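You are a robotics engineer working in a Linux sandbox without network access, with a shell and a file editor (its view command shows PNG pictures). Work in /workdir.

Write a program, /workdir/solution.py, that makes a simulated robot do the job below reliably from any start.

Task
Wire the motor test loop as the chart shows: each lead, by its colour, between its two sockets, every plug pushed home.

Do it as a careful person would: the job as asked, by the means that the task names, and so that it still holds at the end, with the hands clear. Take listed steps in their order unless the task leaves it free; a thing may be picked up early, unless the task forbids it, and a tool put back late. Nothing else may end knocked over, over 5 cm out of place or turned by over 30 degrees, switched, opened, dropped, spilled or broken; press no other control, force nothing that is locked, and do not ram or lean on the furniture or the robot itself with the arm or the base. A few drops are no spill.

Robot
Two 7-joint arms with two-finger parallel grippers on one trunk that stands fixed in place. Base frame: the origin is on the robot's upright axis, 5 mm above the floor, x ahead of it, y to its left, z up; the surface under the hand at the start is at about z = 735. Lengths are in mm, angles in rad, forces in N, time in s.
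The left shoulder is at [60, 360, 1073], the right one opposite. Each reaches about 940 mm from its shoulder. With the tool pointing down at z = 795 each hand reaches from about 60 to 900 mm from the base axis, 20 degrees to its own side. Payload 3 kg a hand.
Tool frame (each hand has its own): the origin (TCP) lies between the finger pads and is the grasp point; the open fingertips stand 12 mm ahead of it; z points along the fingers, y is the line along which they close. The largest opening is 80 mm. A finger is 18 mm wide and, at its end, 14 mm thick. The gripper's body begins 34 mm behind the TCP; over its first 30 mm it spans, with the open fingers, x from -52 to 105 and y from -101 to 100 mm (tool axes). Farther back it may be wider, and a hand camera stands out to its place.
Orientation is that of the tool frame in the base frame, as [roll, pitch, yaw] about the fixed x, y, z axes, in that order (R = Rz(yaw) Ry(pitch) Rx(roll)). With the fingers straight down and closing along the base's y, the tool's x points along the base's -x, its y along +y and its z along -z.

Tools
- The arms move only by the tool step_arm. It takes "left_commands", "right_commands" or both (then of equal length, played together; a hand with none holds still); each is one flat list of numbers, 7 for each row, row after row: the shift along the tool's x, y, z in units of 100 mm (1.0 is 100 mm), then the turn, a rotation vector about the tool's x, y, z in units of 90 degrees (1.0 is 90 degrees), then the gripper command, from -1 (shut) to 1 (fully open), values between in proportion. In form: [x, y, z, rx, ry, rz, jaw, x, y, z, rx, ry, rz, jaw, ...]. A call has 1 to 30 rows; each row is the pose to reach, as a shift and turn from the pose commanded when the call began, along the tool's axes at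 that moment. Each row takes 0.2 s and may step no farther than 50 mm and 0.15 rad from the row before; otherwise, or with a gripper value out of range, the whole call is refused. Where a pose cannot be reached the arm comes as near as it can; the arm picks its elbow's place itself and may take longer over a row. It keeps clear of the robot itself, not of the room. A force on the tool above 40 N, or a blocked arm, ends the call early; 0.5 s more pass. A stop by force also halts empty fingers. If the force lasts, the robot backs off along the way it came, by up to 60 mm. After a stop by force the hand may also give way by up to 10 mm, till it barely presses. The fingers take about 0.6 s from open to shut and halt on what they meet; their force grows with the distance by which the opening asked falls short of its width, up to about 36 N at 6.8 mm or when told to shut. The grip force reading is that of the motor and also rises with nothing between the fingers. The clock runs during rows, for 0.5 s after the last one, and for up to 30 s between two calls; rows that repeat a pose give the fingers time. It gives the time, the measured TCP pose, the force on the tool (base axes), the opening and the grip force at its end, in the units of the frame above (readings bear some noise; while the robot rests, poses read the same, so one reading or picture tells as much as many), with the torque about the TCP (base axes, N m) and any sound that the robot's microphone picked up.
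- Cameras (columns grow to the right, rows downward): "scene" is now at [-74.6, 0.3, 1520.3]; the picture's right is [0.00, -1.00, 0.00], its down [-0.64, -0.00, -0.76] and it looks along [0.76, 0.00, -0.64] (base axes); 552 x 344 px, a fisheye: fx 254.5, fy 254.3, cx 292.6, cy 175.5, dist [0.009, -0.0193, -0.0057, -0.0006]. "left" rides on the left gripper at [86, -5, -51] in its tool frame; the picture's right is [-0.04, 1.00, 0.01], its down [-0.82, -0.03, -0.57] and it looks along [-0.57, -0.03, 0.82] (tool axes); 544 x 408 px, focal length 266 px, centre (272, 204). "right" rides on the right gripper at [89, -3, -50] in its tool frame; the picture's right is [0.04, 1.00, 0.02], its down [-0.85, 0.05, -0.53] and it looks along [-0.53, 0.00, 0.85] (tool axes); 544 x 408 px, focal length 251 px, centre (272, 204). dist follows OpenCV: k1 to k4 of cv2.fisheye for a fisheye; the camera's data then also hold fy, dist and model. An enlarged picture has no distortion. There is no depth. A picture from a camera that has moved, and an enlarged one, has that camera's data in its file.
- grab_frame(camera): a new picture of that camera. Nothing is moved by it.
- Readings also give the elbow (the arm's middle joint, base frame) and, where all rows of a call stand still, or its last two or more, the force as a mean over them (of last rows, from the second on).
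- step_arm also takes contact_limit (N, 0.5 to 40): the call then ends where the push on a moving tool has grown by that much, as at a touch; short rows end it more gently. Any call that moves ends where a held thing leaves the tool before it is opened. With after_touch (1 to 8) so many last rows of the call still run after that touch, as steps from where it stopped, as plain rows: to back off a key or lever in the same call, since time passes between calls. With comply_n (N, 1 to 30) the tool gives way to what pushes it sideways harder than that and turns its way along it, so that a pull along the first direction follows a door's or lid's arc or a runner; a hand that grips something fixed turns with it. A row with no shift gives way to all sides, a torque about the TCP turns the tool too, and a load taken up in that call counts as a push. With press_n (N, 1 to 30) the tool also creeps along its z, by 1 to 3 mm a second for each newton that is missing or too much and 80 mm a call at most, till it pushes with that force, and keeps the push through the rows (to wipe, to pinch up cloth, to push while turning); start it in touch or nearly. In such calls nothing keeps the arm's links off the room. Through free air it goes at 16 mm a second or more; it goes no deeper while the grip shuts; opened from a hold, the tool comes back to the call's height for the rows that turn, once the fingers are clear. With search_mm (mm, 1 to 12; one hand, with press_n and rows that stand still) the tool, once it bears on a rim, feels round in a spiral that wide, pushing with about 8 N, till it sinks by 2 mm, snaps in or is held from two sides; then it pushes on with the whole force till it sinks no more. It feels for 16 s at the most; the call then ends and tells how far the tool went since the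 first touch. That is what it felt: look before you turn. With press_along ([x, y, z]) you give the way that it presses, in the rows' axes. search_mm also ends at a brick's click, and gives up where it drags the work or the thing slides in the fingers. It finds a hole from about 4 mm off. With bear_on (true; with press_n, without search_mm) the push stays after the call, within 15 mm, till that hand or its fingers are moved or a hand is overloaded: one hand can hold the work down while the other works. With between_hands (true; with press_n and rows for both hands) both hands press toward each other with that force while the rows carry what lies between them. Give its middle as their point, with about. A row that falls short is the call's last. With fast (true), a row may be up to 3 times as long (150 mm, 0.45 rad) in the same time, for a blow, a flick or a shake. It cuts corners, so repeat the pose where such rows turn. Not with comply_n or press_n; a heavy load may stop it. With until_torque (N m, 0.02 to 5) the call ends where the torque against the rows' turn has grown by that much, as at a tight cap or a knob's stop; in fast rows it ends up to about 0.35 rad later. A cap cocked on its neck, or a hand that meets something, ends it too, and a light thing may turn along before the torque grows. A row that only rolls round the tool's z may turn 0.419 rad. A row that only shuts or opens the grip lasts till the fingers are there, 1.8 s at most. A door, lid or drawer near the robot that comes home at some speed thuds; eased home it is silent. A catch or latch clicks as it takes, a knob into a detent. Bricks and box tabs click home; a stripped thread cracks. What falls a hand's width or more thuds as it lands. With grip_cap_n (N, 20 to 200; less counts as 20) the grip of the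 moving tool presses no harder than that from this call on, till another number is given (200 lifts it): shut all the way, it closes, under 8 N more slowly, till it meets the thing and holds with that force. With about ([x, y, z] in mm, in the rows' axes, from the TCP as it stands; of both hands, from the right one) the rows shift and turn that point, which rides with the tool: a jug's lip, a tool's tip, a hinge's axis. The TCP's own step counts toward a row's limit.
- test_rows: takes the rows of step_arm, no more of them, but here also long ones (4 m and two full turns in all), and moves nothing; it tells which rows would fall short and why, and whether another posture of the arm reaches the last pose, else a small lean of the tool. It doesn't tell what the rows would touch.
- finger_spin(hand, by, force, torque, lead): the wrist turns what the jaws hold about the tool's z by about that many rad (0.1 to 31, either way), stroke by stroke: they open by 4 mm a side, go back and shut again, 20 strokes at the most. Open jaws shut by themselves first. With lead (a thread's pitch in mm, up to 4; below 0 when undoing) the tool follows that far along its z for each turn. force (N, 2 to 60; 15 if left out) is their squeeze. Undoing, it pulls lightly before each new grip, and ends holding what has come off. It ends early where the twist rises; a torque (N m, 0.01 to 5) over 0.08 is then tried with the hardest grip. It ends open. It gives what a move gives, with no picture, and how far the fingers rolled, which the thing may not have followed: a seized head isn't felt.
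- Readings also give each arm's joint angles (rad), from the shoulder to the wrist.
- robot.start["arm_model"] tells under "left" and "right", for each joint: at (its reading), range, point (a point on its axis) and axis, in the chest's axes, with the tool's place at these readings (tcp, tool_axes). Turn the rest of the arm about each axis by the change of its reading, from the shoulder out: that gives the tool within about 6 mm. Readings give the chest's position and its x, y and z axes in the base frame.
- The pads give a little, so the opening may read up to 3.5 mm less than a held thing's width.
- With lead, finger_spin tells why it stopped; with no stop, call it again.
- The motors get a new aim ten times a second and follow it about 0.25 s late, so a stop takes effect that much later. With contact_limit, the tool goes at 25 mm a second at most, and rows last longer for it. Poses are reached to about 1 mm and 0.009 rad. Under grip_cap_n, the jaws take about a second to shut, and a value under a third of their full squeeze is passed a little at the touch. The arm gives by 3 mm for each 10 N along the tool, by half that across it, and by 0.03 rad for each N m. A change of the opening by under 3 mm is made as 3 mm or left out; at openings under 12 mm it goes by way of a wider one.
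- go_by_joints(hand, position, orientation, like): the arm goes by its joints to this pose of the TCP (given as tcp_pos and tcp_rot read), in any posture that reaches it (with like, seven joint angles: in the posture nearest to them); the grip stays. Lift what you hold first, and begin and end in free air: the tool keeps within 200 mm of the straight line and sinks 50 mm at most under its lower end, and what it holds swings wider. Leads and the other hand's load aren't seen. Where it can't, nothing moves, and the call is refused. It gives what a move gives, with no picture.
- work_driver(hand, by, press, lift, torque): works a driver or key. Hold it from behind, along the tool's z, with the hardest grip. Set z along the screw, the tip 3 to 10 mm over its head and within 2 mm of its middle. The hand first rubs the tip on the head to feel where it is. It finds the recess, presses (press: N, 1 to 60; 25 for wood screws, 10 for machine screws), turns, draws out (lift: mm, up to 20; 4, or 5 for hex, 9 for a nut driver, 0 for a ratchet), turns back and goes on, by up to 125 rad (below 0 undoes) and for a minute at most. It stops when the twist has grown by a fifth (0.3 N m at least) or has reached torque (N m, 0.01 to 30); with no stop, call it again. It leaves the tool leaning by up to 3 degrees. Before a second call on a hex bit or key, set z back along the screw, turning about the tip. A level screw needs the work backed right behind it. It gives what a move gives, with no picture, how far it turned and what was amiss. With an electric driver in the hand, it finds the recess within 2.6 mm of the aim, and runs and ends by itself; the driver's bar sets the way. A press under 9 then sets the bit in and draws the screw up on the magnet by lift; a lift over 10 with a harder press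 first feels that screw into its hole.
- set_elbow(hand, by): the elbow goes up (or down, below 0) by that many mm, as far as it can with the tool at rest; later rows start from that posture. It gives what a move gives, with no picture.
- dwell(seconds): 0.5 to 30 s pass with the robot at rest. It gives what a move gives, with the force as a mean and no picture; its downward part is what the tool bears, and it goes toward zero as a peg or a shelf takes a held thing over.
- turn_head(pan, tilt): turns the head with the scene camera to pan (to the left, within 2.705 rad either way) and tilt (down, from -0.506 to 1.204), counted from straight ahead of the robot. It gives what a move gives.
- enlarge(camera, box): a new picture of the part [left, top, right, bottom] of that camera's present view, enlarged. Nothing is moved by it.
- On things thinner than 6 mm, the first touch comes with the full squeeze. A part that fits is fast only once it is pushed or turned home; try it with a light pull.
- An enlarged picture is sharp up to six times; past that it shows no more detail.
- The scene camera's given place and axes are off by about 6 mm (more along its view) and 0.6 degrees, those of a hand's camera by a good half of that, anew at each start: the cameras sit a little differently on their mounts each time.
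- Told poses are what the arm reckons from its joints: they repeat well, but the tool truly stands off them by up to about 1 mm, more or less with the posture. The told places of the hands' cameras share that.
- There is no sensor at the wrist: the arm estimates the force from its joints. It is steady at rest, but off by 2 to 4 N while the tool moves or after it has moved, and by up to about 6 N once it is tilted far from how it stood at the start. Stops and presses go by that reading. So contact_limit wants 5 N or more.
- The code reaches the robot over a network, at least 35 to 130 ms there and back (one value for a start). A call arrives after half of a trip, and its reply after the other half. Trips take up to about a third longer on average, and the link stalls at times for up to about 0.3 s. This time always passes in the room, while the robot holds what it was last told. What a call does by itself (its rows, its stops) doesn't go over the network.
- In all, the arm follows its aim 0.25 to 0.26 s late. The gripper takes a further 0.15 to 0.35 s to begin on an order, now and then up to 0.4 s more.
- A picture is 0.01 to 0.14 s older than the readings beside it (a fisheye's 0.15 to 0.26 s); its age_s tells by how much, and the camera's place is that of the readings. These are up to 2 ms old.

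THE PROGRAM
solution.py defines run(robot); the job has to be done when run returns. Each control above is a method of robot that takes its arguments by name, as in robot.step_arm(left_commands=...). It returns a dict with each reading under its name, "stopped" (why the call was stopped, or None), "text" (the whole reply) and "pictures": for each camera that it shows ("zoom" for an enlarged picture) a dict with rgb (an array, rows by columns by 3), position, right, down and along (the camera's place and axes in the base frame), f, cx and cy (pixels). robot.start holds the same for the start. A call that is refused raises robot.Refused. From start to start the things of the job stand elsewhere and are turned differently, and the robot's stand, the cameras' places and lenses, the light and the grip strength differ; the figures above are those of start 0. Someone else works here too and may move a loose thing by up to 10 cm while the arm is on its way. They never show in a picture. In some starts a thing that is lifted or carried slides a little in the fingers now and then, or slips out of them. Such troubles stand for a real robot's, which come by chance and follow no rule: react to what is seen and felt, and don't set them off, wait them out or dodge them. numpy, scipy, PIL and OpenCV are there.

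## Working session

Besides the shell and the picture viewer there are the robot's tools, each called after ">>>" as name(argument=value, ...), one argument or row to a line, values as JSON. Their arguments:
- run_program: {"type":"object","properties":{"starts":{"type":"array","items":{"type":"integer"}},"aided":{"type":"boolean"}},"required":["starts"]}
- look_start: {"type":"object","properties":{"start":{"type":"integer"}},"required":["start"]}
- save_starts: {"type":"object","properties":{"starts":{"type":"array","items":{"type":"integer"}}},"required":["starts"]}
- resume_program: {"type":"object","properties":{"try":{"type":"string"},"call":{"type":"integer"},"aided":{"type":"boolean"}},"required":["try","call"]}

Start 0 reads:
clock: 0.0
left_tcp_pos: [509.1, 206.1, 1066.5]
left_tcp_rot: [-3.141, -0.002, 3.14]
left_wrist_force: [0.0, 0.0, 0.0]
left_wrist_torque: [0.0, 0.0, 0.0]
left_opening: 79.9
left_grip_force: 0.0
left_joint angles: [0.232, -0.211, 0.094, 2.318, 0.023, 1.035, 0.311]
left_elbow: [71.8, 348.9, 1399.1]
right_tcp_pos: [599.5, -311.1, 1100.7]
right_tcp_rot: [3.14, 0.0, 3.138]
right_wrist_force: [0.0, 0.0, 0.0]
right_wrist_torque: [0.0, 0.0, 0.0]
right_opening: 79.9
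right_grip_force: 0.1
right_joint angles: [0.073, -0.04, 0.017, 2.039, 0.002, 1.141, 0.093]
right_elbow: [130.1, -354.0, 1392.0]
chest position: [0.1, 0.0, 1073.1]
chest axes: [[1.0, -0.0004, 0.0], [0.0004, 1.0, 0.0], [0.0, 0.0, 1.0]]
head pan, tilt: [0.003, 0.7]
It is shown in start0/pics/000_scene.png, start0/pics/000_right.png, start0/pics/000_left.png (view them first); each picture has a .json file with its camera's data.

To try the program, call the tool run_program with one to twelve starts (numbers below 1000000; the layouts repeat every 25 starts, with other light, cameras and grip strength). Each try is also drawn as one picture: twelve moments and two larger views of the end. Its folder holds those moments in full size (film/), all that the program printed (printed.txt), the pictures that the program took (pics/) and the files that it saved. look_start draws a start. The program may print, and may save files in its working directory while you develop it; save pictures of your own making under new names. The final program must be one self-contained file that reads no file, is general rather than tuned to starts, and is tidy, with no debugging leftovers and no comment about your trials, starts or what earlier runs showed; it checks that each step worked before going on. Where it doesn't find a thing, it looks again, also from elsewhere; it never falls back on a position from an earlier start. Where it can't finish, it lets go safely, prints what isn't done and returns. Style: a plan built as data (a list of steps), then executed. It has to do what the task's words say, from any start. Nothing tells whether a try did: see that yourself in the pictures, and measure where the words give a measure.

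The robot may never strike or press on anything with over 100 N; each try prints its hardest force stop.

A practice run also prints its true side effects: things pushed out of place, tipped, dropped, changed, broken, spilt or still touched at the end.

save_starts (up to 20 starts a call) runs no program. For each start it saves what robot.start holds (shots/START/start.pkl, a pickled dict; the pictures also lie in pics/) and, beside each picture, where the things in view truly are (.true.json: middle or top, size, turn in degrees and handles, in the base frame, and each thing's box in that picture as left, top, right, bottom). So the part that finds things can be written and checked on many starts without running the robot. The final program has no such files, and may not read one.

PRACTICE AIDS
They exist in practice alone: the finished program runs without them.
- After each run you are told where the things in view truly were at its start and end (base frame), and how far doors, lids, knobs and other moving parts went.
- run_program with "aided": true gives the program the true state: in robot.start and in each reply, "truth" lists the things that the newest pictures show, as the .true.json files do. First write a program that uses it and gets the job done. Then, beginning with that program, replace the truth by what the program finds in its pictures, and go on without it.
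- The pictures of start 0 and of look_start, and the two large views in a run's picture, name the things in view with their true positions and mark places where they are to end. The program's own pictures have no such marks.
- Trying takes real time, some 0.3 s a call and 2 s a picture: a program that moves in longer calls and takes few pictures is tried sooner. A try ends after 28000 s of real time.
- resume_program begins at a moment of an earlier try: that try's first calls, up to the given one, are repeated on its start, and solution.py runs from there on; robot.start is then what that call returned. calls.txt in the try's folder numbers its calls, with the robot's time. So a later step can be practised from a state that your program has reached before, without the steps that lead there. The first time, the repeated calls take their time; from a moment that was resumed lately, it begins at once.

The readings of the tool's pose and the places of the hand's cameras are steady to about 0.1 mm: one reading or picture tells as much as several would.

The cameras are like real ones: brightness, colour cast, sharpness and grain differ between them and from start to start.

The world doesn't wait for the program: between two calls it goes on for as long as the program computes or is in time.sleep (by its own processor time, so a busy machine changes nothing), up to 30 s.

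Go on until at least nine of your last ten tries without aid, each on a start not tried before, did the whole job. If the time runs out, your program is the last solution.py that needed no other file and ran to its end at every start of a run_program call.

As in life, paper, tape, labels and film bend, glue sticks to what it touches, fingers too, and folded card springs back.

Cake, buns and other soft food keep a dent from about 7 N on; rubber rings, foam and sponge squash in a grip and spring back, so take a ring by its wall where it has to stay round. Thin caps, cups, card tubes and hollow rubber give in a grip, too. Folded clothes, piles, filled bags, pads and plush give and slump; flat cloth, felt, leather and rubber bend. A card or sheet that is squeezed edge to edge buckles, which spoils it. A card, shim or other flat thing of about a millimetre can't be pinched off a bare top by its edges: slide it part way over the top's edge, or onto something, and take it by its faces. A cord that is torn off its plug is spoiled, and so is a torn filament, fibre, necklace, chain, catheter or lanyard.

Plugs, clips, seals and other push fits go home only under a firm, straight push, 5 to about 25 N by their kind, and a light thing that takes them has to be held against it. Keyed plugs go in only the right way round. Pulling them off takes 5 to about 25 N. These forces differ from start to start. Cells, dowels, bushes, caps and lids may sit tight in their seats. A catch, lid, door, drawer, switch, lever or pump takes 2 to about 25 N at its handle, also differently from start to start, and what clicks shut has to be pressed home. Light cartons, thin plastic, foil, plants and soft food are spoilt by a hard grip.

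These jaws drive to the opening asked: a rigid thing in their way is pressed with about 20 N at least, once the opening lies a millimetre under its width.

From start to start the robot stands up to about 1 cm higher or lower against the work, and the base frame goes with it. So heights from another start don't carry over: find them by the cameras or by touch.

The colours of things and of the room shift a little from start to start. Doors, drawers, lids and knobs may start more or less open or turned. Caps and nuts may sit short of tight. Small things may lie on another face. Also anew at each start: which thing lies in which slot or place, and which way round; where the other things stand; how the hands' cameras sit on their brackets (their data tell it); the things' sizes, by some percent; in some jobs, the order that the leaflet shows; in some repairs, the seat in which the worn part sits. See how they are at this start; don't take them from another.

```bash
cd /workdir && ls -laR . | head -50 && cat start0/pics/*.json && nproc && free -g && python3 -c "import cv2, scipy, numpy; print(cv2.__version__, scipy.__version__, numpy.__version__)"
```

```text
.:
total 16
drwxr-xr-x  4 agent agent 4096 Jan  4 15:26 .
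drwxr-xr-x 22 root  root  4096 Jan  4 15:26 ..
drwxr-xr-x  2 agent agent 4096 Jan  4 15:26 pics
drwxr-xr-x  3 agent agent 4096 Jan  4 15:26 start0

./pics:
total 8
drwxr-xr-x 2 agent agent 4096 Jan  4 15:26 .
drwxr-xr-x 4 agent agent 4096 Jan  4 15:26 ..

./start0:
total 12
drwxr-xr-x 3 agent agent 4096 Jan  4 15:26 .
drwxr-xr-x 4 agent agent 4096 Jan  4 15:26 ..
drwxr-xr-x 2 agent agent 4096 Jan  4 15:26 pics

./start0/pics:
total 1004
drwxr-xr-x 2 agent agent   4096 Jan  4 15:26 .
drwxr-xr-x 3 agent agent   4096 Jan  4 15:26 ..
-rw-r--r-- 1 agent agent    197 Jan  1  1970 000_left.json
-rw-r--r-- 1 agent agent 379526 Jan  1  1970 000_left.png
-rw-r--r-- 1 agent agent    193 Jan  1  1970 000_right.json
-rw-r--r-- 1 agent agent 359428 Jan  1  1970 000_right.png
-rw-r--r-- 1 agent agent    267 Jan  1  1970 000_scene.json
-rw-r--r-- 1 agent agent 264783 Jan  1  1970 000_scene.png
{"position": [422.3, 202.0, 1118.2], "right": [0.0457, 0.9989, -0.0109], "down": [0.8183, -0.0312, 0.5739], "along": [0.573, -0.0351, -0.8189], "f": 265.8, "cx": 272.0, "cy": 204.0, "age_s": 0.025}{"position": [509.2, -313.4, 1151.2], "right": [-0.04, 0.999, -0.02], "down": [0.8487, 0.0445, 0.5269], "along": [0.5272, 0.0042, -0.8497], "f": 250.7, "cx": 272.0, "cy": 204.0, "age_s": 0.043}{"position": [-74.6, 0.3, 1520.3], "right": [0.003, -1.0, 0.0], "down": [-0.6446, -0.0019, -0.7645], "along": [0.7645, 0.0023, -0.6446], "f": 254.5, "cx": 292.6, "cy": 175.5, "fy": 254.3, "dist": [0.009, -0.0193, -0.0057, -0.0006], "model": "fisheye", "age_s": 0.167}2
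               total        used        free      shared  buff/cache   available
Mem:               3           0           3           0           0           3
Swap:              0           0           0
4.12.0 1.16.1 2.3.5
```

View /workdir/start0/pics/000_scene.png

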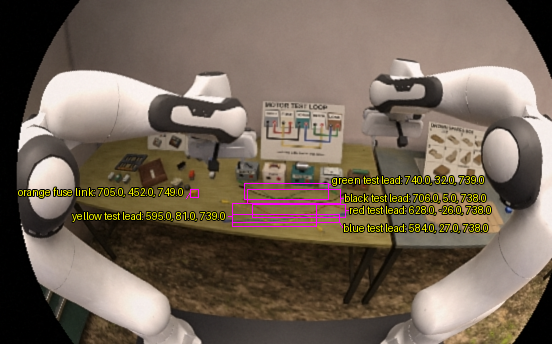

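View /workdir/start0/pics/000_right.png

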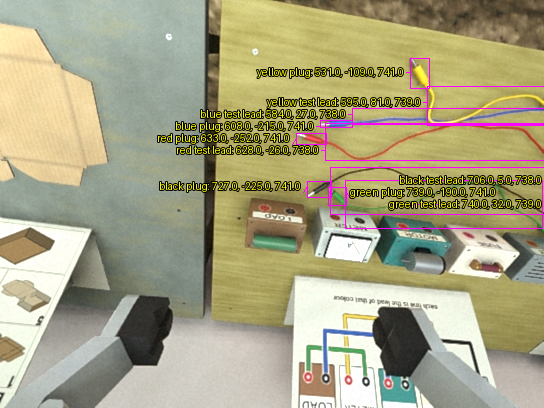

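View /workdir/start0/pics/000_left.png

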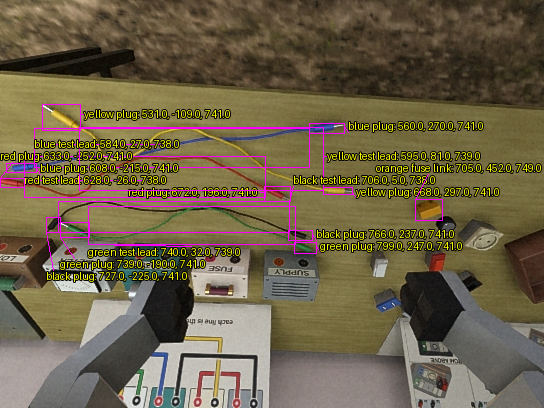

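>>> save_starts(
  starts=[0,1,2,3,4,5,6,7,8,9,10,11,12,13,14,15,16,17,18,19],
)

```text
shots/0: start.pkl, pics/000_scene.true.json, pics/000_right.true.json, pics/000_left.true.json
shots/1: start.pkl, pics/000_scene.true.json, pics/000_right.true.json, pics/000_left.true.json
shots/2: start.pkl, pics/000_scene.true.json, pics/000_right.true.json, pics/000_left.true.json
shots/3: start.pkl, pics/000_scene.true.json, pics/000_right.true.json, pics/000_left.true.json
shots/4: start.pkl, pics/000_scene.true.json, pics/000_right.true.json, pics/000_left.true.json
shots/5: start.pkl, pics/000_scene.true.json, pics/000_right.true.json, pics/000_left.true.json
shots/6: start.pkl, pics/000_scene.true.json, pics/000_right.true.json, pics/000_left.true.json
shots/7: start.pkl, pics/000_scene.true.json, pics/000_right.true.json, pics/000_left.true.json
shots/8: start.pkl, pics/000_scene.true.json, pics/000_right.true.json, pics/000_left.true.json
shots/9: start.pkl, pics/000_scene.true.json, pics/000_right.true.json, pics/000_left.true.json
shots/10: start.pkl, pics/000_scene.true.json, pics/000_right.true.json, pics/000_left.true.json
shots/11: start.pkl, pics/000_scene.true.json, pics/000_right.true.json, pics/000_left.true.json
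shots/12: start.pkl, pics/000_scene.true.json, pics/000_right.true.json, pics/000_left.true.json
shots/13: start.pkl, pics/000_scene.true.json, pics/000_right.true.json, pics/000_left.true.json
shots/14: start.pkl, pics/000_scene.true.json, pics/000_right.true.json, pics/000_left.true.json
shots/15: start.pkl, pics/000_scene.true.json, pics/000_right.true.json, pics/000_left.true.json
shots/16: start.pkl, pics/000_scene.true.json, pics/000_right.true.json, pics/000_left.true.json
shots/17: start.pkl, pics/000_scene.true.json, pics/000_right.true.json, pics/000_left.true.json
shots/18: start.pkl, pics/000_scene.true.json, pics/000_right.true.json, pics/000_left.true.json
shots/19: start.pkl, pics/000_scene.true.json, pics/000_right.true.json, pics/000_left.true.json
```

>>> look_start(
  start=1,
)

```text
clock: 0.0
left_tcp_pos: [615.7, 253.0, 1059.6]
left_tcp_rot: [-3.142, 0.0, -3.142]
left_wrist_force: [0.0, 0.0, 0.0]
left_wrist_torque: [0.0, 0.0, 0.0]
left_opening: 80.0
left_grip_force: 0.0
left_joint angles: [0.117, 0.065, 0.075, 2.019, -0.005, 1.058, 0.194]
left_elbow: [160.9, 342.0, 1383.0]
right_tcp_pos: [536.2, -238.8, 1089.3]
right_tcp_rot: [-3.141, 0.002, -3.141]
right_wrist_force: [0.0, 0.0, 0.0]
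right_wrist_torque: [0.0, 0.0, 0.0]
right_opening: 80.0
right_grip_force: 0.0
right_joint angles: [0.154, -0.182, 0.091, 2.229, 0.019, 1.094, 0.236]
right_elbow: [82.0, -349.1, 1399.1]
chest position: [0.0, 0.1, 1072.9]
chest axes: [[1.0, 0.0, 0.0], [0.0, 1.0, 0.0], [0.0, 0.0, 1.0]]
head pan, tilt: [-0.026, 0.648]
pictures: runs/002_start1/pics/000_scene.png, runs/002_start1/pics/000_right.png, runs/002_start1/pics/000_left.png
```

```bash
cd /workdir && ls -R shots/0 runs | head -40 && cat shots/0/pics/000_scene.true.json && python3 -c "
import pickle
d=pickle.load(open('shots/0/start.pkl','rb'))
for k,v in d.items():
    if k=='pictures':
        for c,p in v.items(): print(c,{a:(b.shape if a=='rgb' else b) for a,b in p.items()})
    else: print(k,repr(v))
"
```

```text
runs:
002_start1

runs/002_start1:
pics

runs/002_start1/pics:
000_left.json
000_left.png
000_right.json
000_right.png
000_scene.json
000_scene.png

shots/0:
pics
start.pkl

shots/0/pics:
000_left.json
000_left.png
000_left.true.json
000_right.json
000_right.png
000_right.true.json
000_scene.json
000_scene.png
000_scene.true.json
{"time_s": 0.0, "things": [{"name": "red test lead", "centre": [628.0, -26.0, 738.0], "corners": [[660.0, 177.0, 741.0], [639.0, -230.0, 741.0], [639.0, -230.0, 741.0], [660.0, 177.0, 741.0]], "top_z": 741.0, "box": [252, 204, 345, 217]}, {"name": "red plug", "centre": [672.0, 196.0, 741.0], "size": [11.0, 11.0, 50.0], "yaw": -31.0, "tilt": 90, "foot_top_z": [735.0, 747.0]}, {"name": "red plug", "centre": [633.0, -252.0, 741.0], "size": [11.0, 11.0, 50.0], "yaw": 165.0, "tilt": 90, "foot_top_z": [735.0, 747.0]}, {"name": "yellow test lead", "centre": [595.0, 81.0, 739.0], "corners": [[547.0, -93.0, 741.0], [594.0, -71.0, 741.0], [666.0, 274.0, 741.0], [666.0, 274.0, 741.0]],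 "top_z": 741.0, "box": [232, 203, 316, 226]}, {"name": "yellow plug", "centre": [668.0, 297.0, 741.0], "size": [11.0, 11.0, 50.0], "yaw": -3.0, "tilt": 90, "foot_top_z": [735.0, 746.0]}, {"name": "yellow plug", "centre": [531.0, -109.0, 741.0], "size": [11.0, 11.0, 50.0], "yaw": 136.0, "tilt": 90, "foot_top_z": [735.0, 747.0]}, {"name": "green test lead", "centre": [740.0, 32.0, 739.0], "corners": [[788.0, 227.0, 741.0], [754.0, -173.0, 741.0], [754.0, -173.0, 741.0], [788.0, 227.0, 741.0]], "top_z": 741.0, "box": [244, 183, 328, 199]}, {"name": "green plug", "centre": [799.0, 247.0, 741.0], "size": [11.0, 11.0, 50.0], "yaw": 150.0, "tilt": 90, "foot_top_z": [735.0, 747.0]}, {"name": "green plug", "centre": [739.0, -190.0, 741.0], "size": [11.0, 11.0, 50.0], "yaw": 137.0, "tilt": 90, "foot_top_z": [735.0, 746.0]}, {"name": "blue test lead", "centre": [584.0, 27.0, 738.0], "corners": [[562.0, 247.0, 741.0], [606.0, -193.0, 741.0], [606.0, -193.0, 741.0], [562.0, 247.0, 741.0]], "top_z": 741.0, "box": [232, 214, 339, 222]}, {"name": "blue plug", "centre": [560.0, 270.0, 741.0], "size": [11.0, 11.0, 50.0], "yaw": 7.0, "tilt": 90, "foot_top_z": [735.0, 746.0]}, {"name": "blue plug", "centre": [608.0, -215.0, 741.0], "size": [11.0, 11.0, 50.0], "yaw": 13.0, "tilt": 90, "foot_top_z": [735.0, 746.0]}, {"name": "black test lead", "centre": [706.0, 5.0, 738.0], "corners": [[756.0, 216.0, 741.0], [712.0, -208.0, 741.0], [712.0, -208.0, 741.0], [756.0, 216.0, 741.0]], "top_z": 741.0, "box": [247, 189, 340, 203]}, {"name": "black plug", "centre": [766.0, 237.0, 741.0], "size": [11.0, 11.0, 50.0], "yaw": -15.0, "tilt": 90, "foot_top_z": [735.0, 746.0]}, {"name": "black plug", "centre": [727.0, -225.0, 741.0], "size": [11.0, 11.0, 50.0], "yaw": -140.0, "tilt": 90, "foot_top_z": [735.0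, 747.0]}, {"name": "orange fuse link", "centre": [705.0, 452.0, 749.0], "size": [17.0, 32.0, 27.0], "yaw": -154.0, "tilt": 0, "foot_top_z": [735.0, 762.0], "box": [190, 189, 198, 197]}]}stopped None
text 'clock: 0.0\nleft_tcp_pos: [509.1, 206.1, 1066.5]\nleft_tcp_rot: [-3.141, -0.002, 3.14]\nleft_wrist_force: [0.0, 0.0, 0.0]\nleft_wrist_torque: [0.0, 0.0, 0.0]\nleft_opening: 79.9\nleft_grip_force: 0.0\nleft_joint angles: [0.232, -0.211, 0.094, 2.318, 0.023, 1.035, 0.311]\nleft_elbow: [71.8, 348.9, 1399.1]\nright_tcp_pos: [599.5, -311.1, 1100.7]\nright_tcp_rot: [3.14, 0.0, 3.138]\nright_wrist_force: [0.0, 0.0, 0.0]\nright_wrist_torque: [0.0, 0.0, 0.0]\nright_opening: 79.9\nright_grip_force: 0.1\nright_joint angles: [0.073, -0.04, 0.017, 2.039, 0.002, 1.141, 0.093]\nright_elbow: [130.1, -354.0, 1392.0]\nchest position: [0.1, 0.0, 1073.1]\nchest axes: [[1.0, -0.0004, 0.0], [0.0004, 1.0, 0.0], [0.0, 0.0, 1.0]]\nhead pan, tilt: [0.003, 0.7]'
clock 0.0
left_tcp_pos [509.1, 206.1, 1066.5]
left_tcp_rot [-3.141, -0.002, 3.14]
left_wrist_force [0.0, 0.0, 0.0]
left_wrist_torque [0.0, 0.0, 0.0]
left_opening 79.9
left_grip_force 0.0
left_joint angles [0.232, -0.211, 0.094, 2.318, 0.023, 1.035, 0.311]
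left_elbow [71.8, 348.9, 1399.1]
right_tcp_pos [599.5, -311.1, 1100.7]
right_tcp_rot [3.14, 0.0, 3.138]
right_wrist_force [0.0, 0.0, 0.0]
right_wrist_torque [0.0, 0.0, 0.0]
right_opening 79.9
right_grip_force 0.1
right_joint angles [0.073, -0.04, 0.017, 2.039, 0.002, 1.141, 0.093]
right_elbow [130.1, -354.0, 1392.0]
chest position [0.1, 0.0, 1073.1]
chest axes [[1.0, -0.0004, 0.0], [0.0004, 1.0, 0.0], [0.0, 0.0, 1.0]]
head pan, tilt [0.003, 0.7]
scene {'position': array([-7.4600e+01,  3.0000e-01,  1.5203e+03]), 'right': array([ 0.003, -1.   ,  0.   ]), 'down': array([-0.6446, -0.0019, -0.7645]), 'along': array([ 0.7645,  0.0023, -0.6446]), 'f': 254.5, 'cx': 292.6, 'cy': 175.5, 'fy': 254.3, 'dist': array([ 0.009 , -0.0193, -0.0057, -0.0006]), 'model': 'fisheye', 'age_s': 0.167, 'rgb': (344, 552, 3)}
right {'position': array([ 509.2, -313.4, 1151.2]), 'right': array([-0.04 ,  0.999, -0.02 ]), 'down': array([0.8487, 0.0445, 0.5269]), 'along': array([ 0.5272,  0.0042, -0.8497]), 'f': 250.7, 'cx': 272.0, 'cy': 204.0, 'age_s': 0.043, 'rgb': (408, 544, 3)}
left {'position': array([ 422.3,  202. , 1118.2]), 'right': array([ 0.0457,  0.9989, -0.0109]), 'down': array([ 0.8183, -0.0312,  0.5739]), 'along': array([ 0.573 , -0.0351, -0.8189]), 'f': 265.8, 'cx': 272.0, 'cy': 204.0, 'age_s': 0.025, 'rgb': (408, 544, 3)}
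arm_model {'left': {'at': [0.23178, -0.21101, 0.09407, 2.31797, 0.02321, 1.03533, 0.30997], 'range': [[-2.86234, 2.86234], [-1.72788, 1.72788], [-2.86234, 2.86234], [0.10472, 3.03687], [-2.86234, 2.86234], [-0.57596, 3.12414], [-3.64774, 2.07694]], 'point': [[60.0, 360.0, 0.0], [60.0, 360.0, 0.0], [-4.4, 375.2, 309.0], [71.9, 349.2, 326.2], [425.5, 233.1, 200.7], [425.5, 233.1, 200.7], [509.1, 206.2, 93.5]], 'axis': [[0.0, 0.0, -1.0], [0.2297, 0.9733, 0.0], [0.2039, -0.0481, -0.9778], [0.3181, 0.9478, 0.0197], [-0.8178, 0.2639, 0.5115], [0.3069, 0.9517, -0.0002], [0.0014, -0.0002, 1.0]], 'slides': [False, False, False, False, False, False, False], 'tcp': [509.0, 206.2, -6.5], 'tool_axes': [[-1.0, 0.0021, 0.0014], [0.0021, 1.0, 0.0002], [-0.0014, 0.0002, -1.0]]}, 'right': {'at': [0.07278, -0.03927, 0.01763, 2.0382, 0.00244, 1.14197, 0.09198], 'range': [[-2.86234, 2.86234], [-1.72788, 1.72788], [-2.86234, 2.86234], [0.10472, 3.03687], [-2.86234, 2.86234], [-0.57596, 3.12414], [-3.64774, 2.07694]], 'point': [[60.0, -360.0, 0.0], [60.0, -360.0, 0.0], [47.6, -360.9, 315.8], [129.7, -353.5, 319.0], [511.8, -318.9, 234.6], [511.8, -318.9, 234.6], [599.5, -310.9, 127.7]], 'axis': [[0.0, 0.0, 1.0], [-0.0727, 0.9974, 0.0], [-0.0392, -0.0029, 0.9992], [-0.0902, 0.9959, -0.0007], [0.906, 0.0818, -0.4152], [-0.0892, 0.996, 0.0015], [0.0006, 0.0015, -1.0]], 'slides': [False, False, False, False, False, False, False], 'tcp': [599.5, -310.7, 27.7], 'tool_axes': [[-1.0, 0.0026, -0.0006], [0.0026, 1.0, 0.0015], [0.0006, 0.0015, -1.0]]}}
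```

>>> save_starts(
  starts=[20,21,22,23,24],
)

```text
shots/20: start.pkl, pics/000_scene.true.json, pics/000_right.true.json, pics/000_left.true.json
shots/21: start.pkl, pics/000_scene.true.json, pics/000_right.true.json, pics/000_left.true.json
shots/22: start.pkl, pics/000_scene.true.json, pics/000_right.true.json, pics/000_left.true.json
shots/23: start.pkl, pics/000_scene.true.json, pics/000_right.true.json, pics/000_left.true.json
shots/24: start.pkl, pics/000_scene.true.json, pics/000_right.true.json, pics/000_left.true.json
```

```bash
cd /workdir && mkdir -p dev && cat > dev/mont.py <<'E'
import pickle,numpy as np,cv2
def L(s): return pickle.load(open(f'/workdir/shots/{s}/start.pkl','rb'))
for k in range(3):
    ims=[]
    for s in range(k*9,min(25,k*9+9)):
        im=L(s)['pictures']['scene']['rgb'][70:270,130:460]
        im=cv2.resize(im,None,fx=2,fy=2,interpolation=cv2.INTER_CUBIC).copy()
        cv2.putText(im,str(s),(5,25),0,1,(255,255,0),2)
        ims.append(im)
    while len(ims)<9: ims.append(ims[0]*0)
    m=np.vstack([np.hstack(ims[i*3:i*3+3]) for i in range(3)])
    cv2.imwrite(f'dev/scene{k}.png',m[...,::-1])
E
python3 dev/mont.py; python3 - <<'E'
import json,pickle
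for s in range(25):
    d=pickle.load(open(f'/workdir/shots/{s}/start.pkl','rb'))
    t=json.load(open(f'/workdir/shots/{s}/pics/000_scene.true.json'))['things']
    print(s,d['left_tcp_pos'],d['right_tcp_pos'])
    print('   ',[(x['name'][:3],[int(v) for v in x['centre']],int(x['yaw'])) for x in t if 'plug' in x['name']], set(tuple(x['size']) for x in t if 'plug' in x['name']),[x['name'] for x in t if 'plug' not in x['name'] and 'lead' not in x['name']])
E
```

```text
0 [509.1, 206.1, 1066.5] [599.5, -311.1, 1100.7]
    [('red', [672, 196, 741], -31), ('red', [633, -252, 741], 165), ('yel', [668, 297, 741], -3), ('yel', [531, -109, 741], 136), ('gre', [799, 247, 741], 150), ('gre', [739, -190, 741], 137), ('blu', [560, 270, 741], 7), ('blu', [608, -215, 741], 13), ('bla', [766, 237, 741], -15), ('bla', [727, -225, 741], -140)] {(11.0, 11.0, 50.0)} ['orange fuse link']
1 [615.7, 253.0, 1059.6] [536.2, -238.8, 1089.3]
    [('red', [765, 310, 738], 2), ('red', [652, -154, 738], 167), ('yel', [620, 200, 738], 150), ('yel', [522, -223, 738], -47), ('gre', [723, 201, 738], 0), ('gre', [692, -286, 738], 178), ('blu', [680, 272, 738], 166), ('blu', [620, -208, 738], -12), ('bla', [756, 124, 738], 166), ('bla', [710, -360, 738], 2)] {(10.0, 10.0, 48.0)} ['orange fuse link']
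2 [633.6, 138.4, 1106.2] [474.6, -334.4, 1083.6]
    [('red', [705, 203, 739], -20), ('red', [591, -221, 738], 133), ('yel', [529, 154, 739], 14), ('yel', [482, -286, 739], -56), ('gre', [756, 102, 738], -21), ('gre', [556, -323, 739], 149), ('blu', [625, 119, 739], 131), ('blu', [523, -343, 739], 116), ('bla', [663, 97, 739], -175), ('bla', [618, -332, 738], -44)] {(11.0, 11.0, 51.0)} ['black dimmer knob']
3 [568.8, 216.5, 1057.6] [611.0, -275.0, 1053.2]
    [('red', [776, 287, 742], 113), ('red', [633, -145, 742], 167), ('yel', [591, 315, 742], -38), ('yel', [536, -127, 742], 134), ('gre', [796, 160, 743], -7), ('gre', [711, -281, 743], -138), ('blu', [689, 244, 742], 145), ('blu', [584, -209, 742], -27), ('bla', [698, 137, 742], 141), ('bla', [639, -347, 742], -3)] {(11.0, 11.0, 50.0)} ['black dimmer knob']
4 [412.7, 334.1, 1043.3] [564.9, -105.3, 1062.4]
    [('red', [580, 531, 746], 93), ('red', [667, 54, 746], -174), ('yel', [495, 256, 746], -35), ('yel', [644, -162, 746], 158), ('gre', [644, 374, 746], -26), ('gre', [674, -66, 746], 169), ('blu', [557, 397, 746], 177), ('blu', [644, -77, 746], 14), ('bla', [715, 388, 746], 179), ('bla', [781, -87, 746], -168)] {(10.0, 10.0, 47.0)} ['orange fuse link']
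5 [541.1, 172.9, 1046.7] [557.5, -282.8, 1030.8]
    [('red', [744, 322, 755], -64), ('red', [690, -105, 755], 168), ('yel', [604, 147, 755], 169), ('yel', [605, -314, 755], 0), ('gre', [776, 100, 755], -178), ('gre', [718, -369, 755], 173), ('blu', [562, 76, 755], -19), ('blu', [619, -367, 755], 135), ('bla', [730, 194, 755], 155), ('bla', [518, -234, 755], -81)] {(10.0, 10.0, 47.0)} ['orange fuse link']
6 [577.5, 329.8, 1063.6] [519.7, -180.6, 1110.1]
    [('red', [654, 281, 748], 1), ('red', [640, -183, 748], 147), ('yel', [616, 267, 749], -122), ('yel', [518, -178, 748], 7), ('gre', [729, 325, 748], -29), ('gre', [704, -125, 748], 160), ('blu', [579, 209, 748], -138), ('blu', [604, -260, 748], 16), ('bla', [679, 233, 748], 168), ('bla', [749, -238, 748], 1)] {(10.0, 10.0, 47.0)} ['orange fuse link']
7 [578.4, 116.1, 1030.4] [569.5, -315.0, 1053.8]
    [('red', [780, 256, 739], -2), ('red', [608, -201, 739], 157), ('yel', [537, 140, 739], -4), ('yel', [487, -303, 739], 142), ('gre', [805, 116, 739], -17), ('gre', [712, -318, 739], 148), ('blu', [649, 148, 739], -10), ('blu', [555, -332, 739], 168), ('bla', [662, 55, 739], -70), ('bla', [619, -378, 739], -34)] {(11.0, 11.0, 51.0)} ['orange fuse link']
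8 [492.4, 246.6, 1037.4] [486.9, -199.4, 1059.1]
    [('red', [655, 255, 739], -172), ('red', [660, -224, 739], -1), ('yel', [542, 281, 739], -40), ('yel', [579, -183, 739], 167), ('gre', [789, 328, 739], -20), ('gre', [770, -124, 739], 178), ('blu', [597, 212, 739], -142), ('blu', [607, -250, 739], -13), ('bla', [692, 174, 739], -180), ('bla', [687, -307, 739], -179)] {(10.0, 10.0, 48.0)} ['orange fuse link']
9 [572.8, 387.3, 1114.9] [406.5, -59.2, 1095.7]
    [('red', [652, 483, 741], -173), ('red', [818, 67, 742], 70), ('yel', [522, 387, 741], -14), ('yel', [595, -59, 741], -145), ('gre', [604, 436, 741], 13), ('gre', [743, 29, 741], 165), ('blu', [564, 242, 741], 32), ('blu', [691, -199, 741], 117), ('bla', [694, 370, 741], 178), ('bla', [740, -101, 741], -14)] {(10.0, 10.0, 48.0)} ['orange fuse link']
10 [468.8, 253.7, 1091.3] [507.2, -139.3, 1050.9]
    [('red', [567, 356, 749], -156), ('red', [636, -50, 749], 139), ('yel', [596, 209, 749], 153), ('yel', [523, -260, 749], -35), ('gre', [640, 354, 749], -137), ('gre', [753, -59, 749], 30), ('blu', [536, 204, 749], -2), ('blu', [596, -259, 749], -166), ('bla', [765, 219, 749], 177), ('bla', [725, -261, 749], -21)] {(11.0, 11.0, 50.0)} ['orange fuse link']
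11 [637.0, 182.6, 1105.3] [468.4, -236.7, 1123.8]
    [('red', [692, 223, 754], -143), ('red', [646, -229, 754], 158), ('yel', [530, 141, 754], 12), ('yel', [558, -321, 754], -177), ('gre', [781, 198, 754], 28), ('gre', [705, -269, 757], 111), ('blu', [641, 161, 754], -35), ('blu', [624, -258, 754], -137), ('bla', [748, 111, 754], 168), ('bla', [710, -337, 754], -24)] {(11.0, 11.0, 50.0)} []
12 [562.6, 294.5, 1067.4] [528.1, -270.4, 1025.2]
    [('red', [698, 277, 747], 26), ('red', [664, -152, 747], -154), ('yel', [594, 185, 747], -28), ('yel', [528, -243, 747], -119), ('gre', [789, 322, 747], -3), ('gre', [737, -163, 747], 172), ('blu', [630, 233, 747], -1), ('blu', [604, -254, 747], 2), ('bla', [775, 235, 747], 164), ('bla', [684, -241, 747], -16)] {(11.0, 11.0, 49.0)} ['black dimmer knob']
13 [450.8, 303.1, 1086.6] [481.0, -61.0, 1126.9]
    [('red', [581, 458, 754], -131), ('red', [668, 11, 754], -144), ('yel', [517, 468, 754], -26), ('yel', [575, 40, 754], -53), ('gre', [661, 468, 754], -11), ('gre', [762, 2, 754], -7), ('blu', [608, 331, 754], -22), ('blu', [639, -134, 754], -171), ('bla', [695, 305, 754], 36), ('bla', [696, -155, 754], -171)] {(11.0, 11.0, 50.0)} []
14 [553.6, 182.4, 1126.6] [614.7, -254.9, 1091.6]
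    [('red', [655, 188, 750], 21), ('red', [738, -293, 750], -172), ('yel', [556, 169, 751], 37), ('yel', [608, -260, 750], -136), ('gre', [700, 303, 750], -37), ('gre', [748, -144, 750], 175), ('blu', [583, 256, 750], 11), ('blu', [506, -185, 750], -132), ('bla', [730, 174, 750], 166), ('bla', [667, -258, 750], -157)] {(11.0, 11.0, 50.0)} []
15 [416.7, 322.7, 1046.3] [521.5, -36.5, 1042.9]
    [('red', [516, 505, 750], -156), ('red', [666, 60, 750], -18), ('yel', [429, 512, 750], 40), ('yel', [526, 62, 750], -170), ('gre', [611, 461, 750], 158), ('gre', [725, 15, 750], -5), ('blu', [616, 516, 750], -143), ('blu', [617, 79, 750], -61), ('bla', [686, 389, 750], -168), ('bla', [805, -85, 750], 18)] {(11.0, 11.0, 51.0)} ['orange fuse link']
16 [479.3, 76.5, 1059.7] [512.3, -338.8, 1063.9]
    [('red', [734, 232, 742], -163), ('red', [612, -189, 742], -5), ('yel', [628, 185, 742], 170), ('yel', [527, -265, 742], -52), ('gre', [806, 268, 742], 27), ('gre', [643, -180, 742], 155), ('blu', [566, 108, 742], 178), ('blu', [556, -380, 742], 1), ('bla', [734, 154, 742], 168), ('bla', [670, -331, 742], -4)] {(11.0, 11.0, 50.0)} []
17 [591.7, 358.9, 1134.2] [572.1, -188.9, 1119.5]
    [('red', [631, 340, 749], -104), ('red', [639, -55, 749], -138), ('yel', [506, 344, 749], 59), ('yel', [545, -82, 749], -146), ('gre', [663, 455, 749], 30), ('gre', [781, -9, 749], -170), ('blu', [583, 327, 749], 22), ('blu', [715, -109, 749], -26), ('bla', [658, 276, 749], -166), ('bla', [798, -191, 749], 22)] {(11.0, 11.0, 49.0)} ['orange fuse link']
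18 [568.0, 283.5, 1116.4] [541.0, -213.4, 1041.2]
    [('red', [637, 326, 746], 128), ('red', [648, -159, 746], 177), ('yel', [664, 307, 746], 5), ('yel', [597, -162, 746], 172), ('gre', [738, 140, 746], -7), ('gre', [686, -329, 746], 157), ('blu', [554, 219, 746], -141), ('blu', [600, -243, 746], -27), ('bla', [728, 184, 746], 177), ('bla', [676, -295, 746], 7)] {(10.0, 10.0, 48.0)} ['orange fuse link']
19 [573.0, 312.3, 1127.6] [505.0, -102.2, 1045.2]
    [('red', [600, 209, 749], -53), ('red', [571, -225, 749], 179), ('yel', [518, 325, 749], -48), ('yel', [559, -131, 749], -140), ('gre', [704, 286, 749], 67), ('gre', [664, -163, 749], 175), ('blu', [588, 237, 749], -37), ('blu', [648, -220, 749], 177), ('bla', [643, 254, 749], 9), ('bla', [729, -208, 749], -170)] {(10.0, 10.0, 48.0)} ['orange fuse link']
20 [525.6, 342.2, 1024.0] [661.9, -178.6, 1032.9]
    [('red', [665, 452, 738], -34), ('red', [651, -27, 738], -180), ('yel', [603, 308, 738], -37), ('yel', [683, -120, 738], -10), ('gre', [747, 386, 738], -33), ('gre', [757, -29, 738], 160), ('blu', [534, 267, 738], -171), ('blu', [568, -218, 738], -6), ('bla', [644, 357, 738], 9), ('bla', [744, -102, 738], -118)] {(11.0, 11.0, 51.0)} ['black dimmer knob']
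21 [480.6, 368.4, 1048.9] [405.8, -61.2, 1095.0]
    [('red', [562, 525, 741], 5), ('red', [571, 39, 741], -169), ('yel', [541, 381, 741], 163), ('yel', [661, -53, 741], 5), ('gre', [611, 529, 741], -6), ('gre', [743, 69, 741], -159), ('blu', [460, 396, 741], 8), ('blu', [595, -24, 741], -126), ('bla', [648, 429, 741], -140), ('bla', [696, 0, 741], 36)] {(10.0, 10.0, 48.0)} ['orange fuse link']
22 [482.4, 398.0, 1096.1] [653.7, -140.8, 1026.5]
    [('red', [602, 445, 743], 88), ('red', [677, -38, 743], -175), ('yel', [501, 378, 743], 152), ('yel', [572, -48, 743], 3), ('gre', [720, 272, 743], 153), ('gre', [808, -150, 743], 32), ('blu', [527, 310, 743], -152), ('blu', [606, -138, 743], -29), ('bla', [645, 344, 744], -96), ('bla', [728, -112, 743], -8)] {(11.0, 11.0, 51.0)} ['orange fuse link']
23 [547.3, 137.5, 1065.6] [477.5, -276.5, 1049.3]
    [('red', [634, 187, 753], -141), ('red', [625, -230, 753], -124), ('yel', [594, 148, 753], 153), ('yel', [557, -311, 753], -7), ('gre', [816, 183, 753], -17), ('gre', [654, -251, 753], 127), ('blu', [607, 78, 753], -11), ('blu', [493, -397, 753], -9), ('bla', [752, 102, 753], -171), ('bla', [716, -376, 753], 12)] {(11.0, 11.0, 50.0)} ['orange fuse link']
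24 [496.9, 265.0, 1076.5] [571.4, -175.8, 1114.0]
    [('red', [627, 281, 749], 5), ('red', [559, -203, 749], 170), ('yel', [538, 333, 749], 169), ('yel', [614, -120, 749], -18), ('gre', [656, 357, 749], -122), ('gre', [761, -79, 749], 165), ('blu', [579, 218, 749], 16), ('blu', [685, -213, 749], 168), ('bla', [648, 214, 749], -26), ('bla', [725, -239, 749], 179)] {(11.0, 11.0, 50.0)} ['orange fuse link']
```

View /workdir/dev/scene0.png

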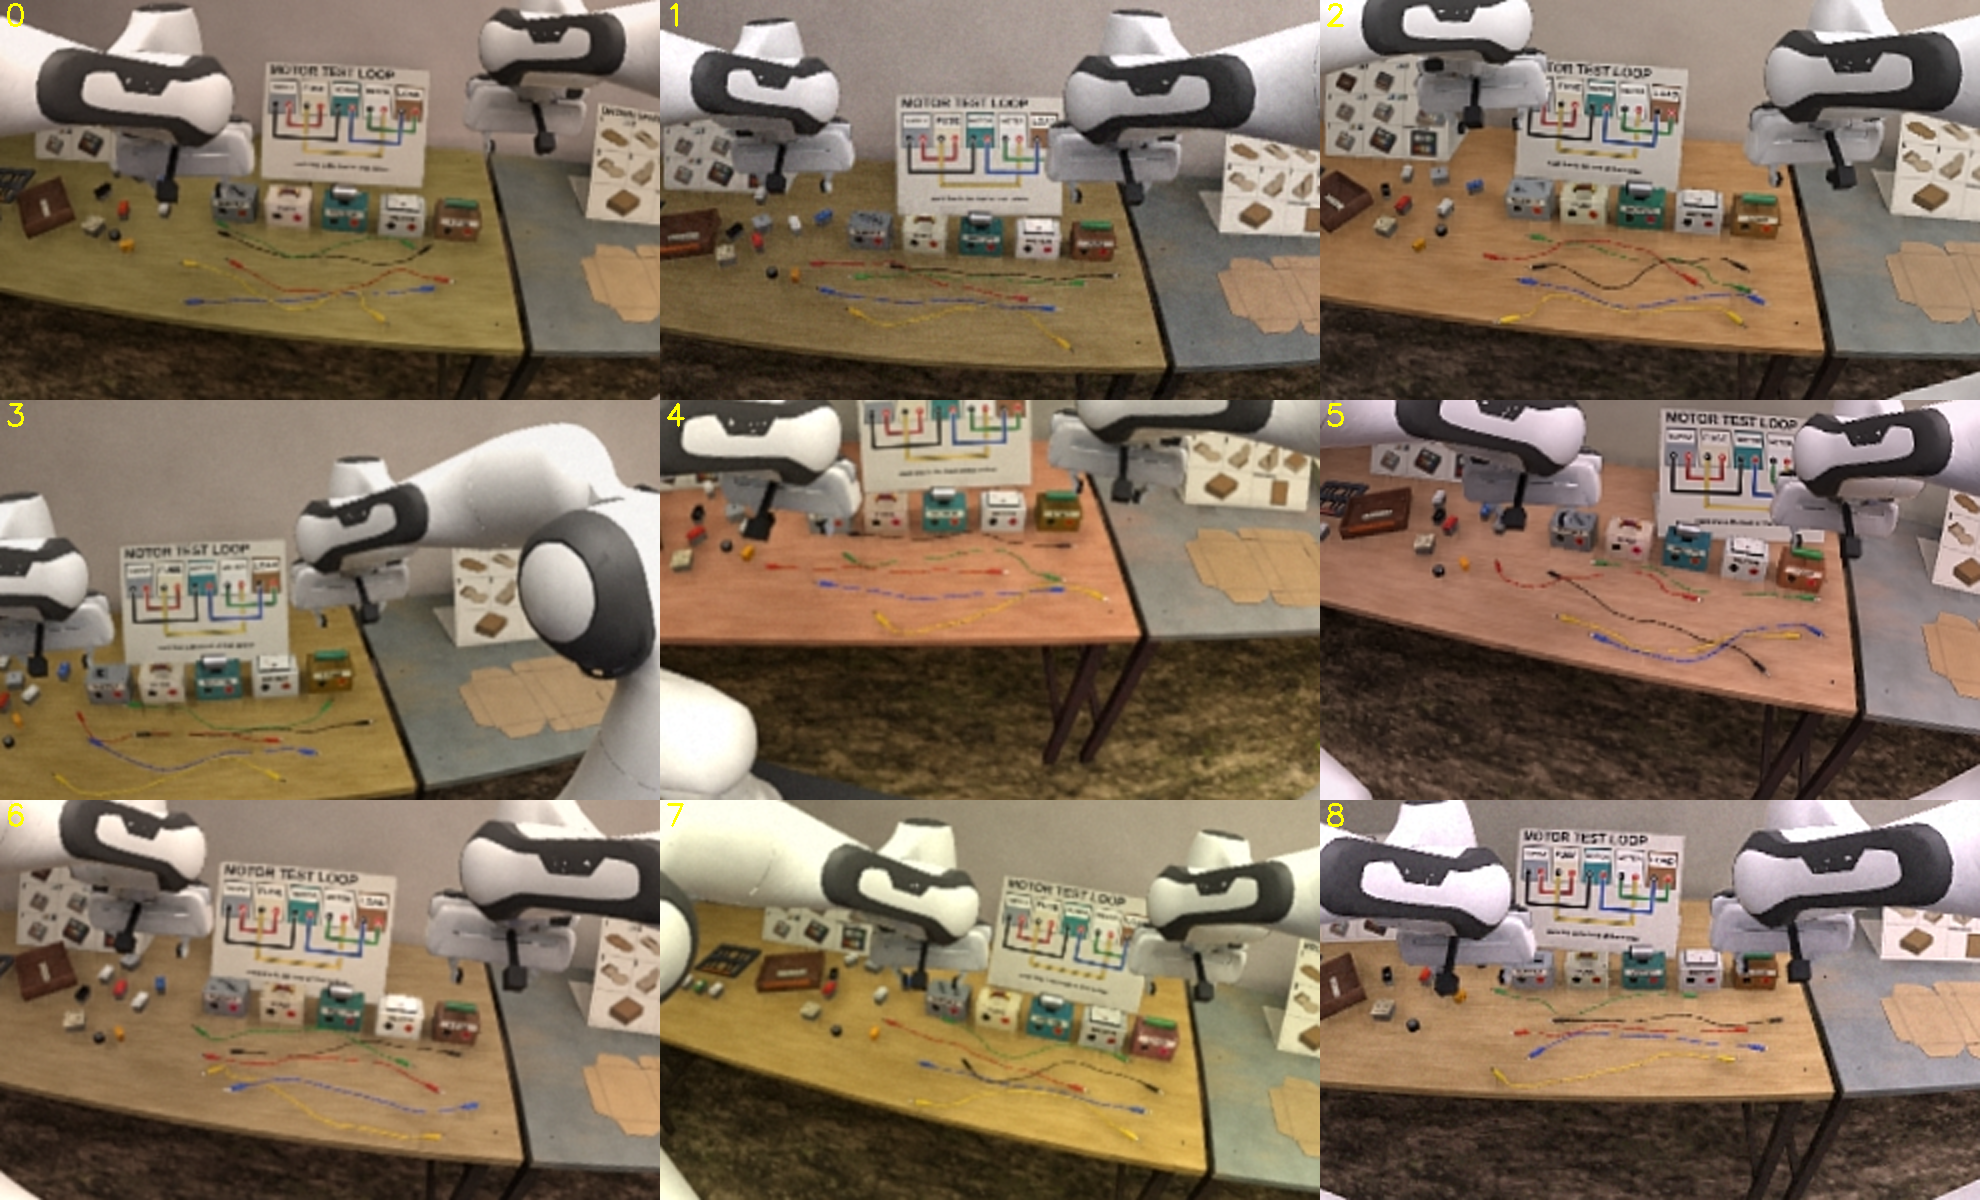

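View /workdir/dev/scene1.png

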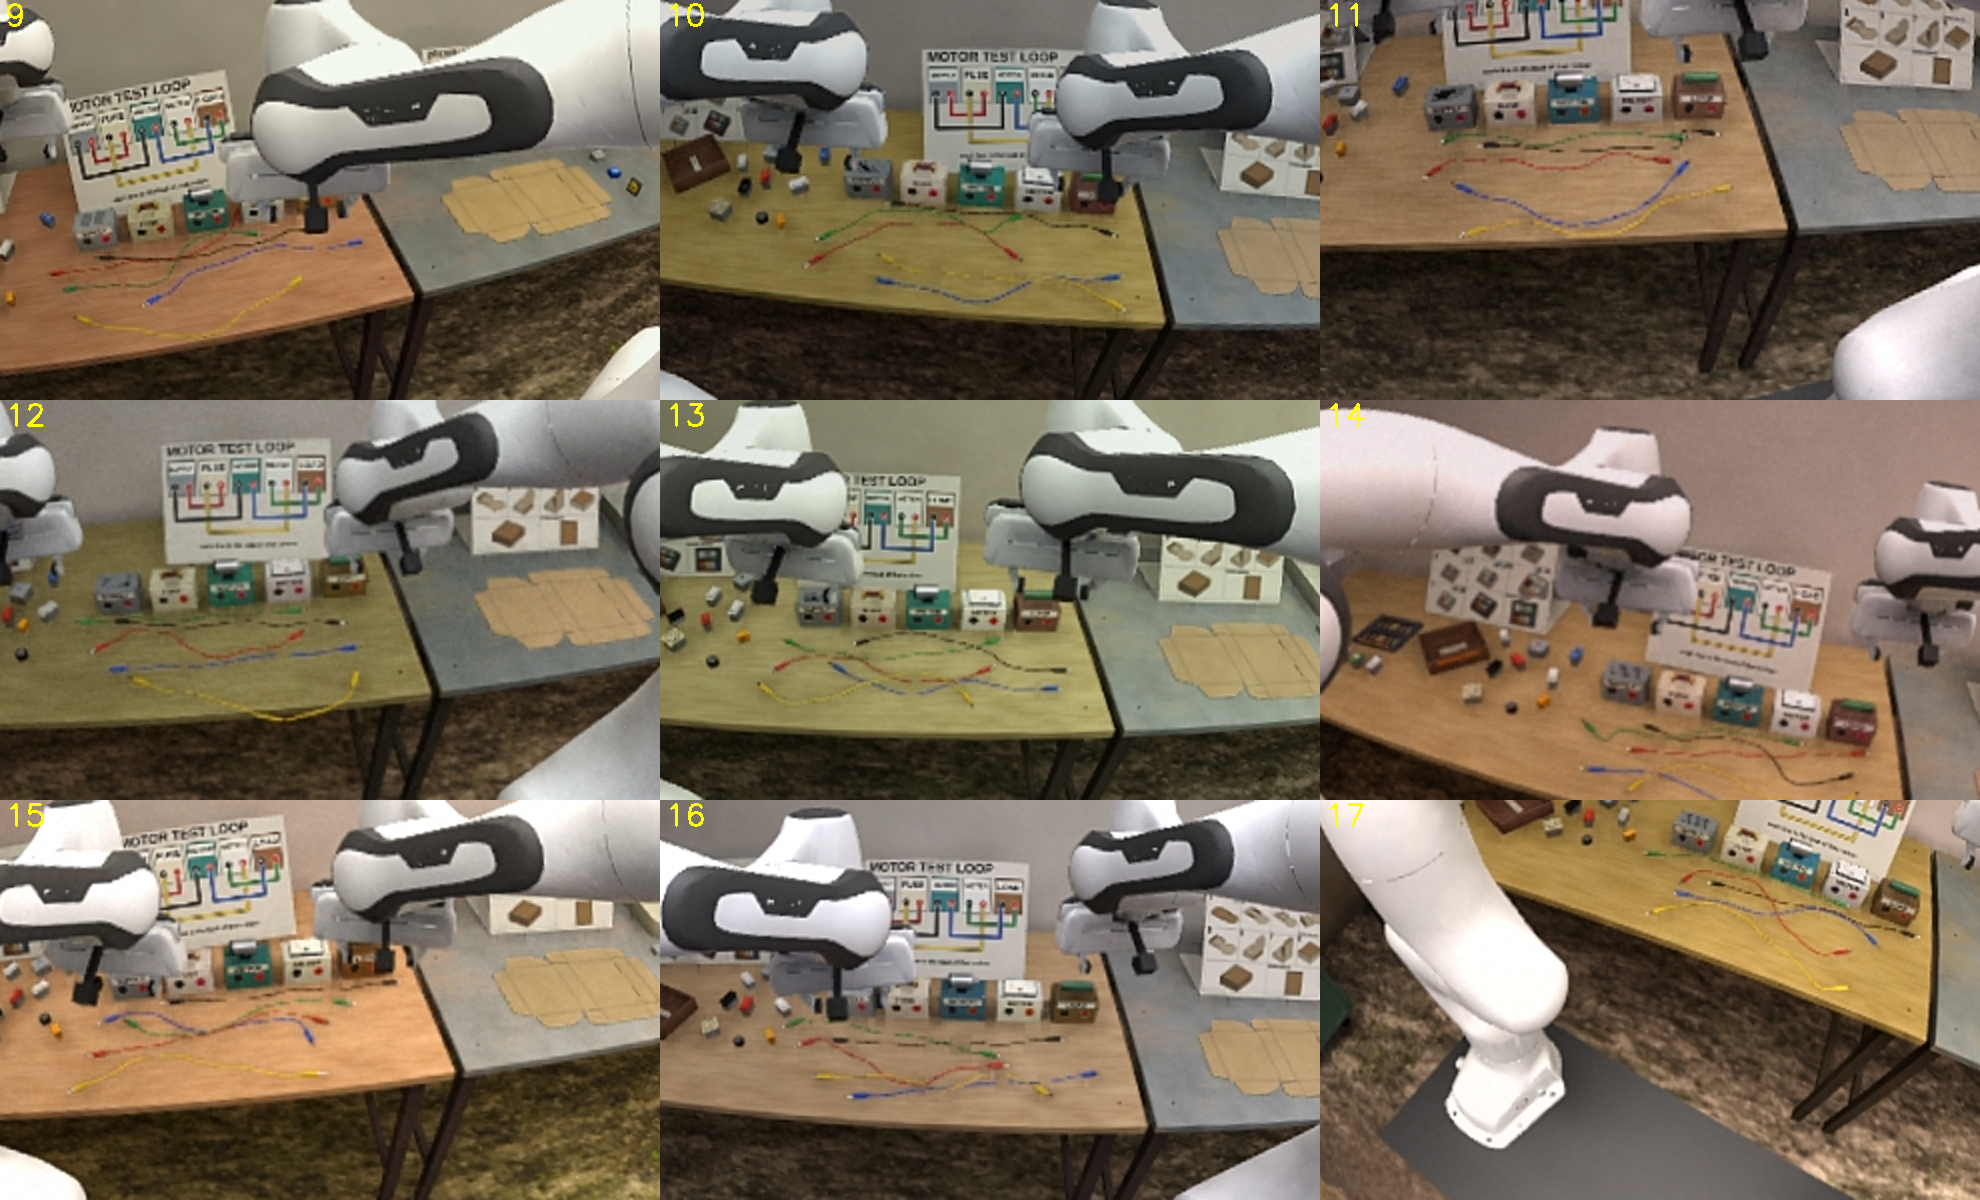

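```bash
cd /workdir && cat > solution.py <<'E'
import numpy as np, pickle
def run(robot):
    out={}
    r=robot.enlarge(camera='scene',box=[250,90,354,170]); out['chart']=r['pictures']
    print(r['text']); print({k:(v.shape if k=='rgb' else v) for k,v in r['pictures']['zoom'].items()})
    r=robot.enlarge(camera='scene',box=[225,145,317,205]); out['b1']=r['pictures']
    r=robot.enlarge(camera='scene',box=[290,145,382,205]); out['b2']=r['pictures']
    r=robot.enlarge(camera='right',box=[240,160,420,290]); out['b3']=r['pictures']
    print(r['text']); print({k:(v.shape if k=='rgb' else v) for k,v in r['pictures']['zoom'].items()})
    r=robot.enlarge(camera='right',box=[375,40,465,108]); out['b4']=r['pictures']
    r=robot.enlarge(camera='left',box=[250,210,340,310]); out['b5']=r['pictures']
    r=robot.step_arm(left_commands=[0,0,0.1,0,0,0,-1]*5)
    print(r['text'], r.keys(), r['pictures'].keys())
    print(r.get('truth'))
    r=robot.test_rows(left_commands=[-3,0,2,0,0,0,-1])
    print(r)
    r=robot.test_rows(left_commands=[-7,0,2,0,0,0,-1])
    print(r)
    print([m for m in dir(robot) if not m.startswith('_')])
E
```

```text
(no output)
```

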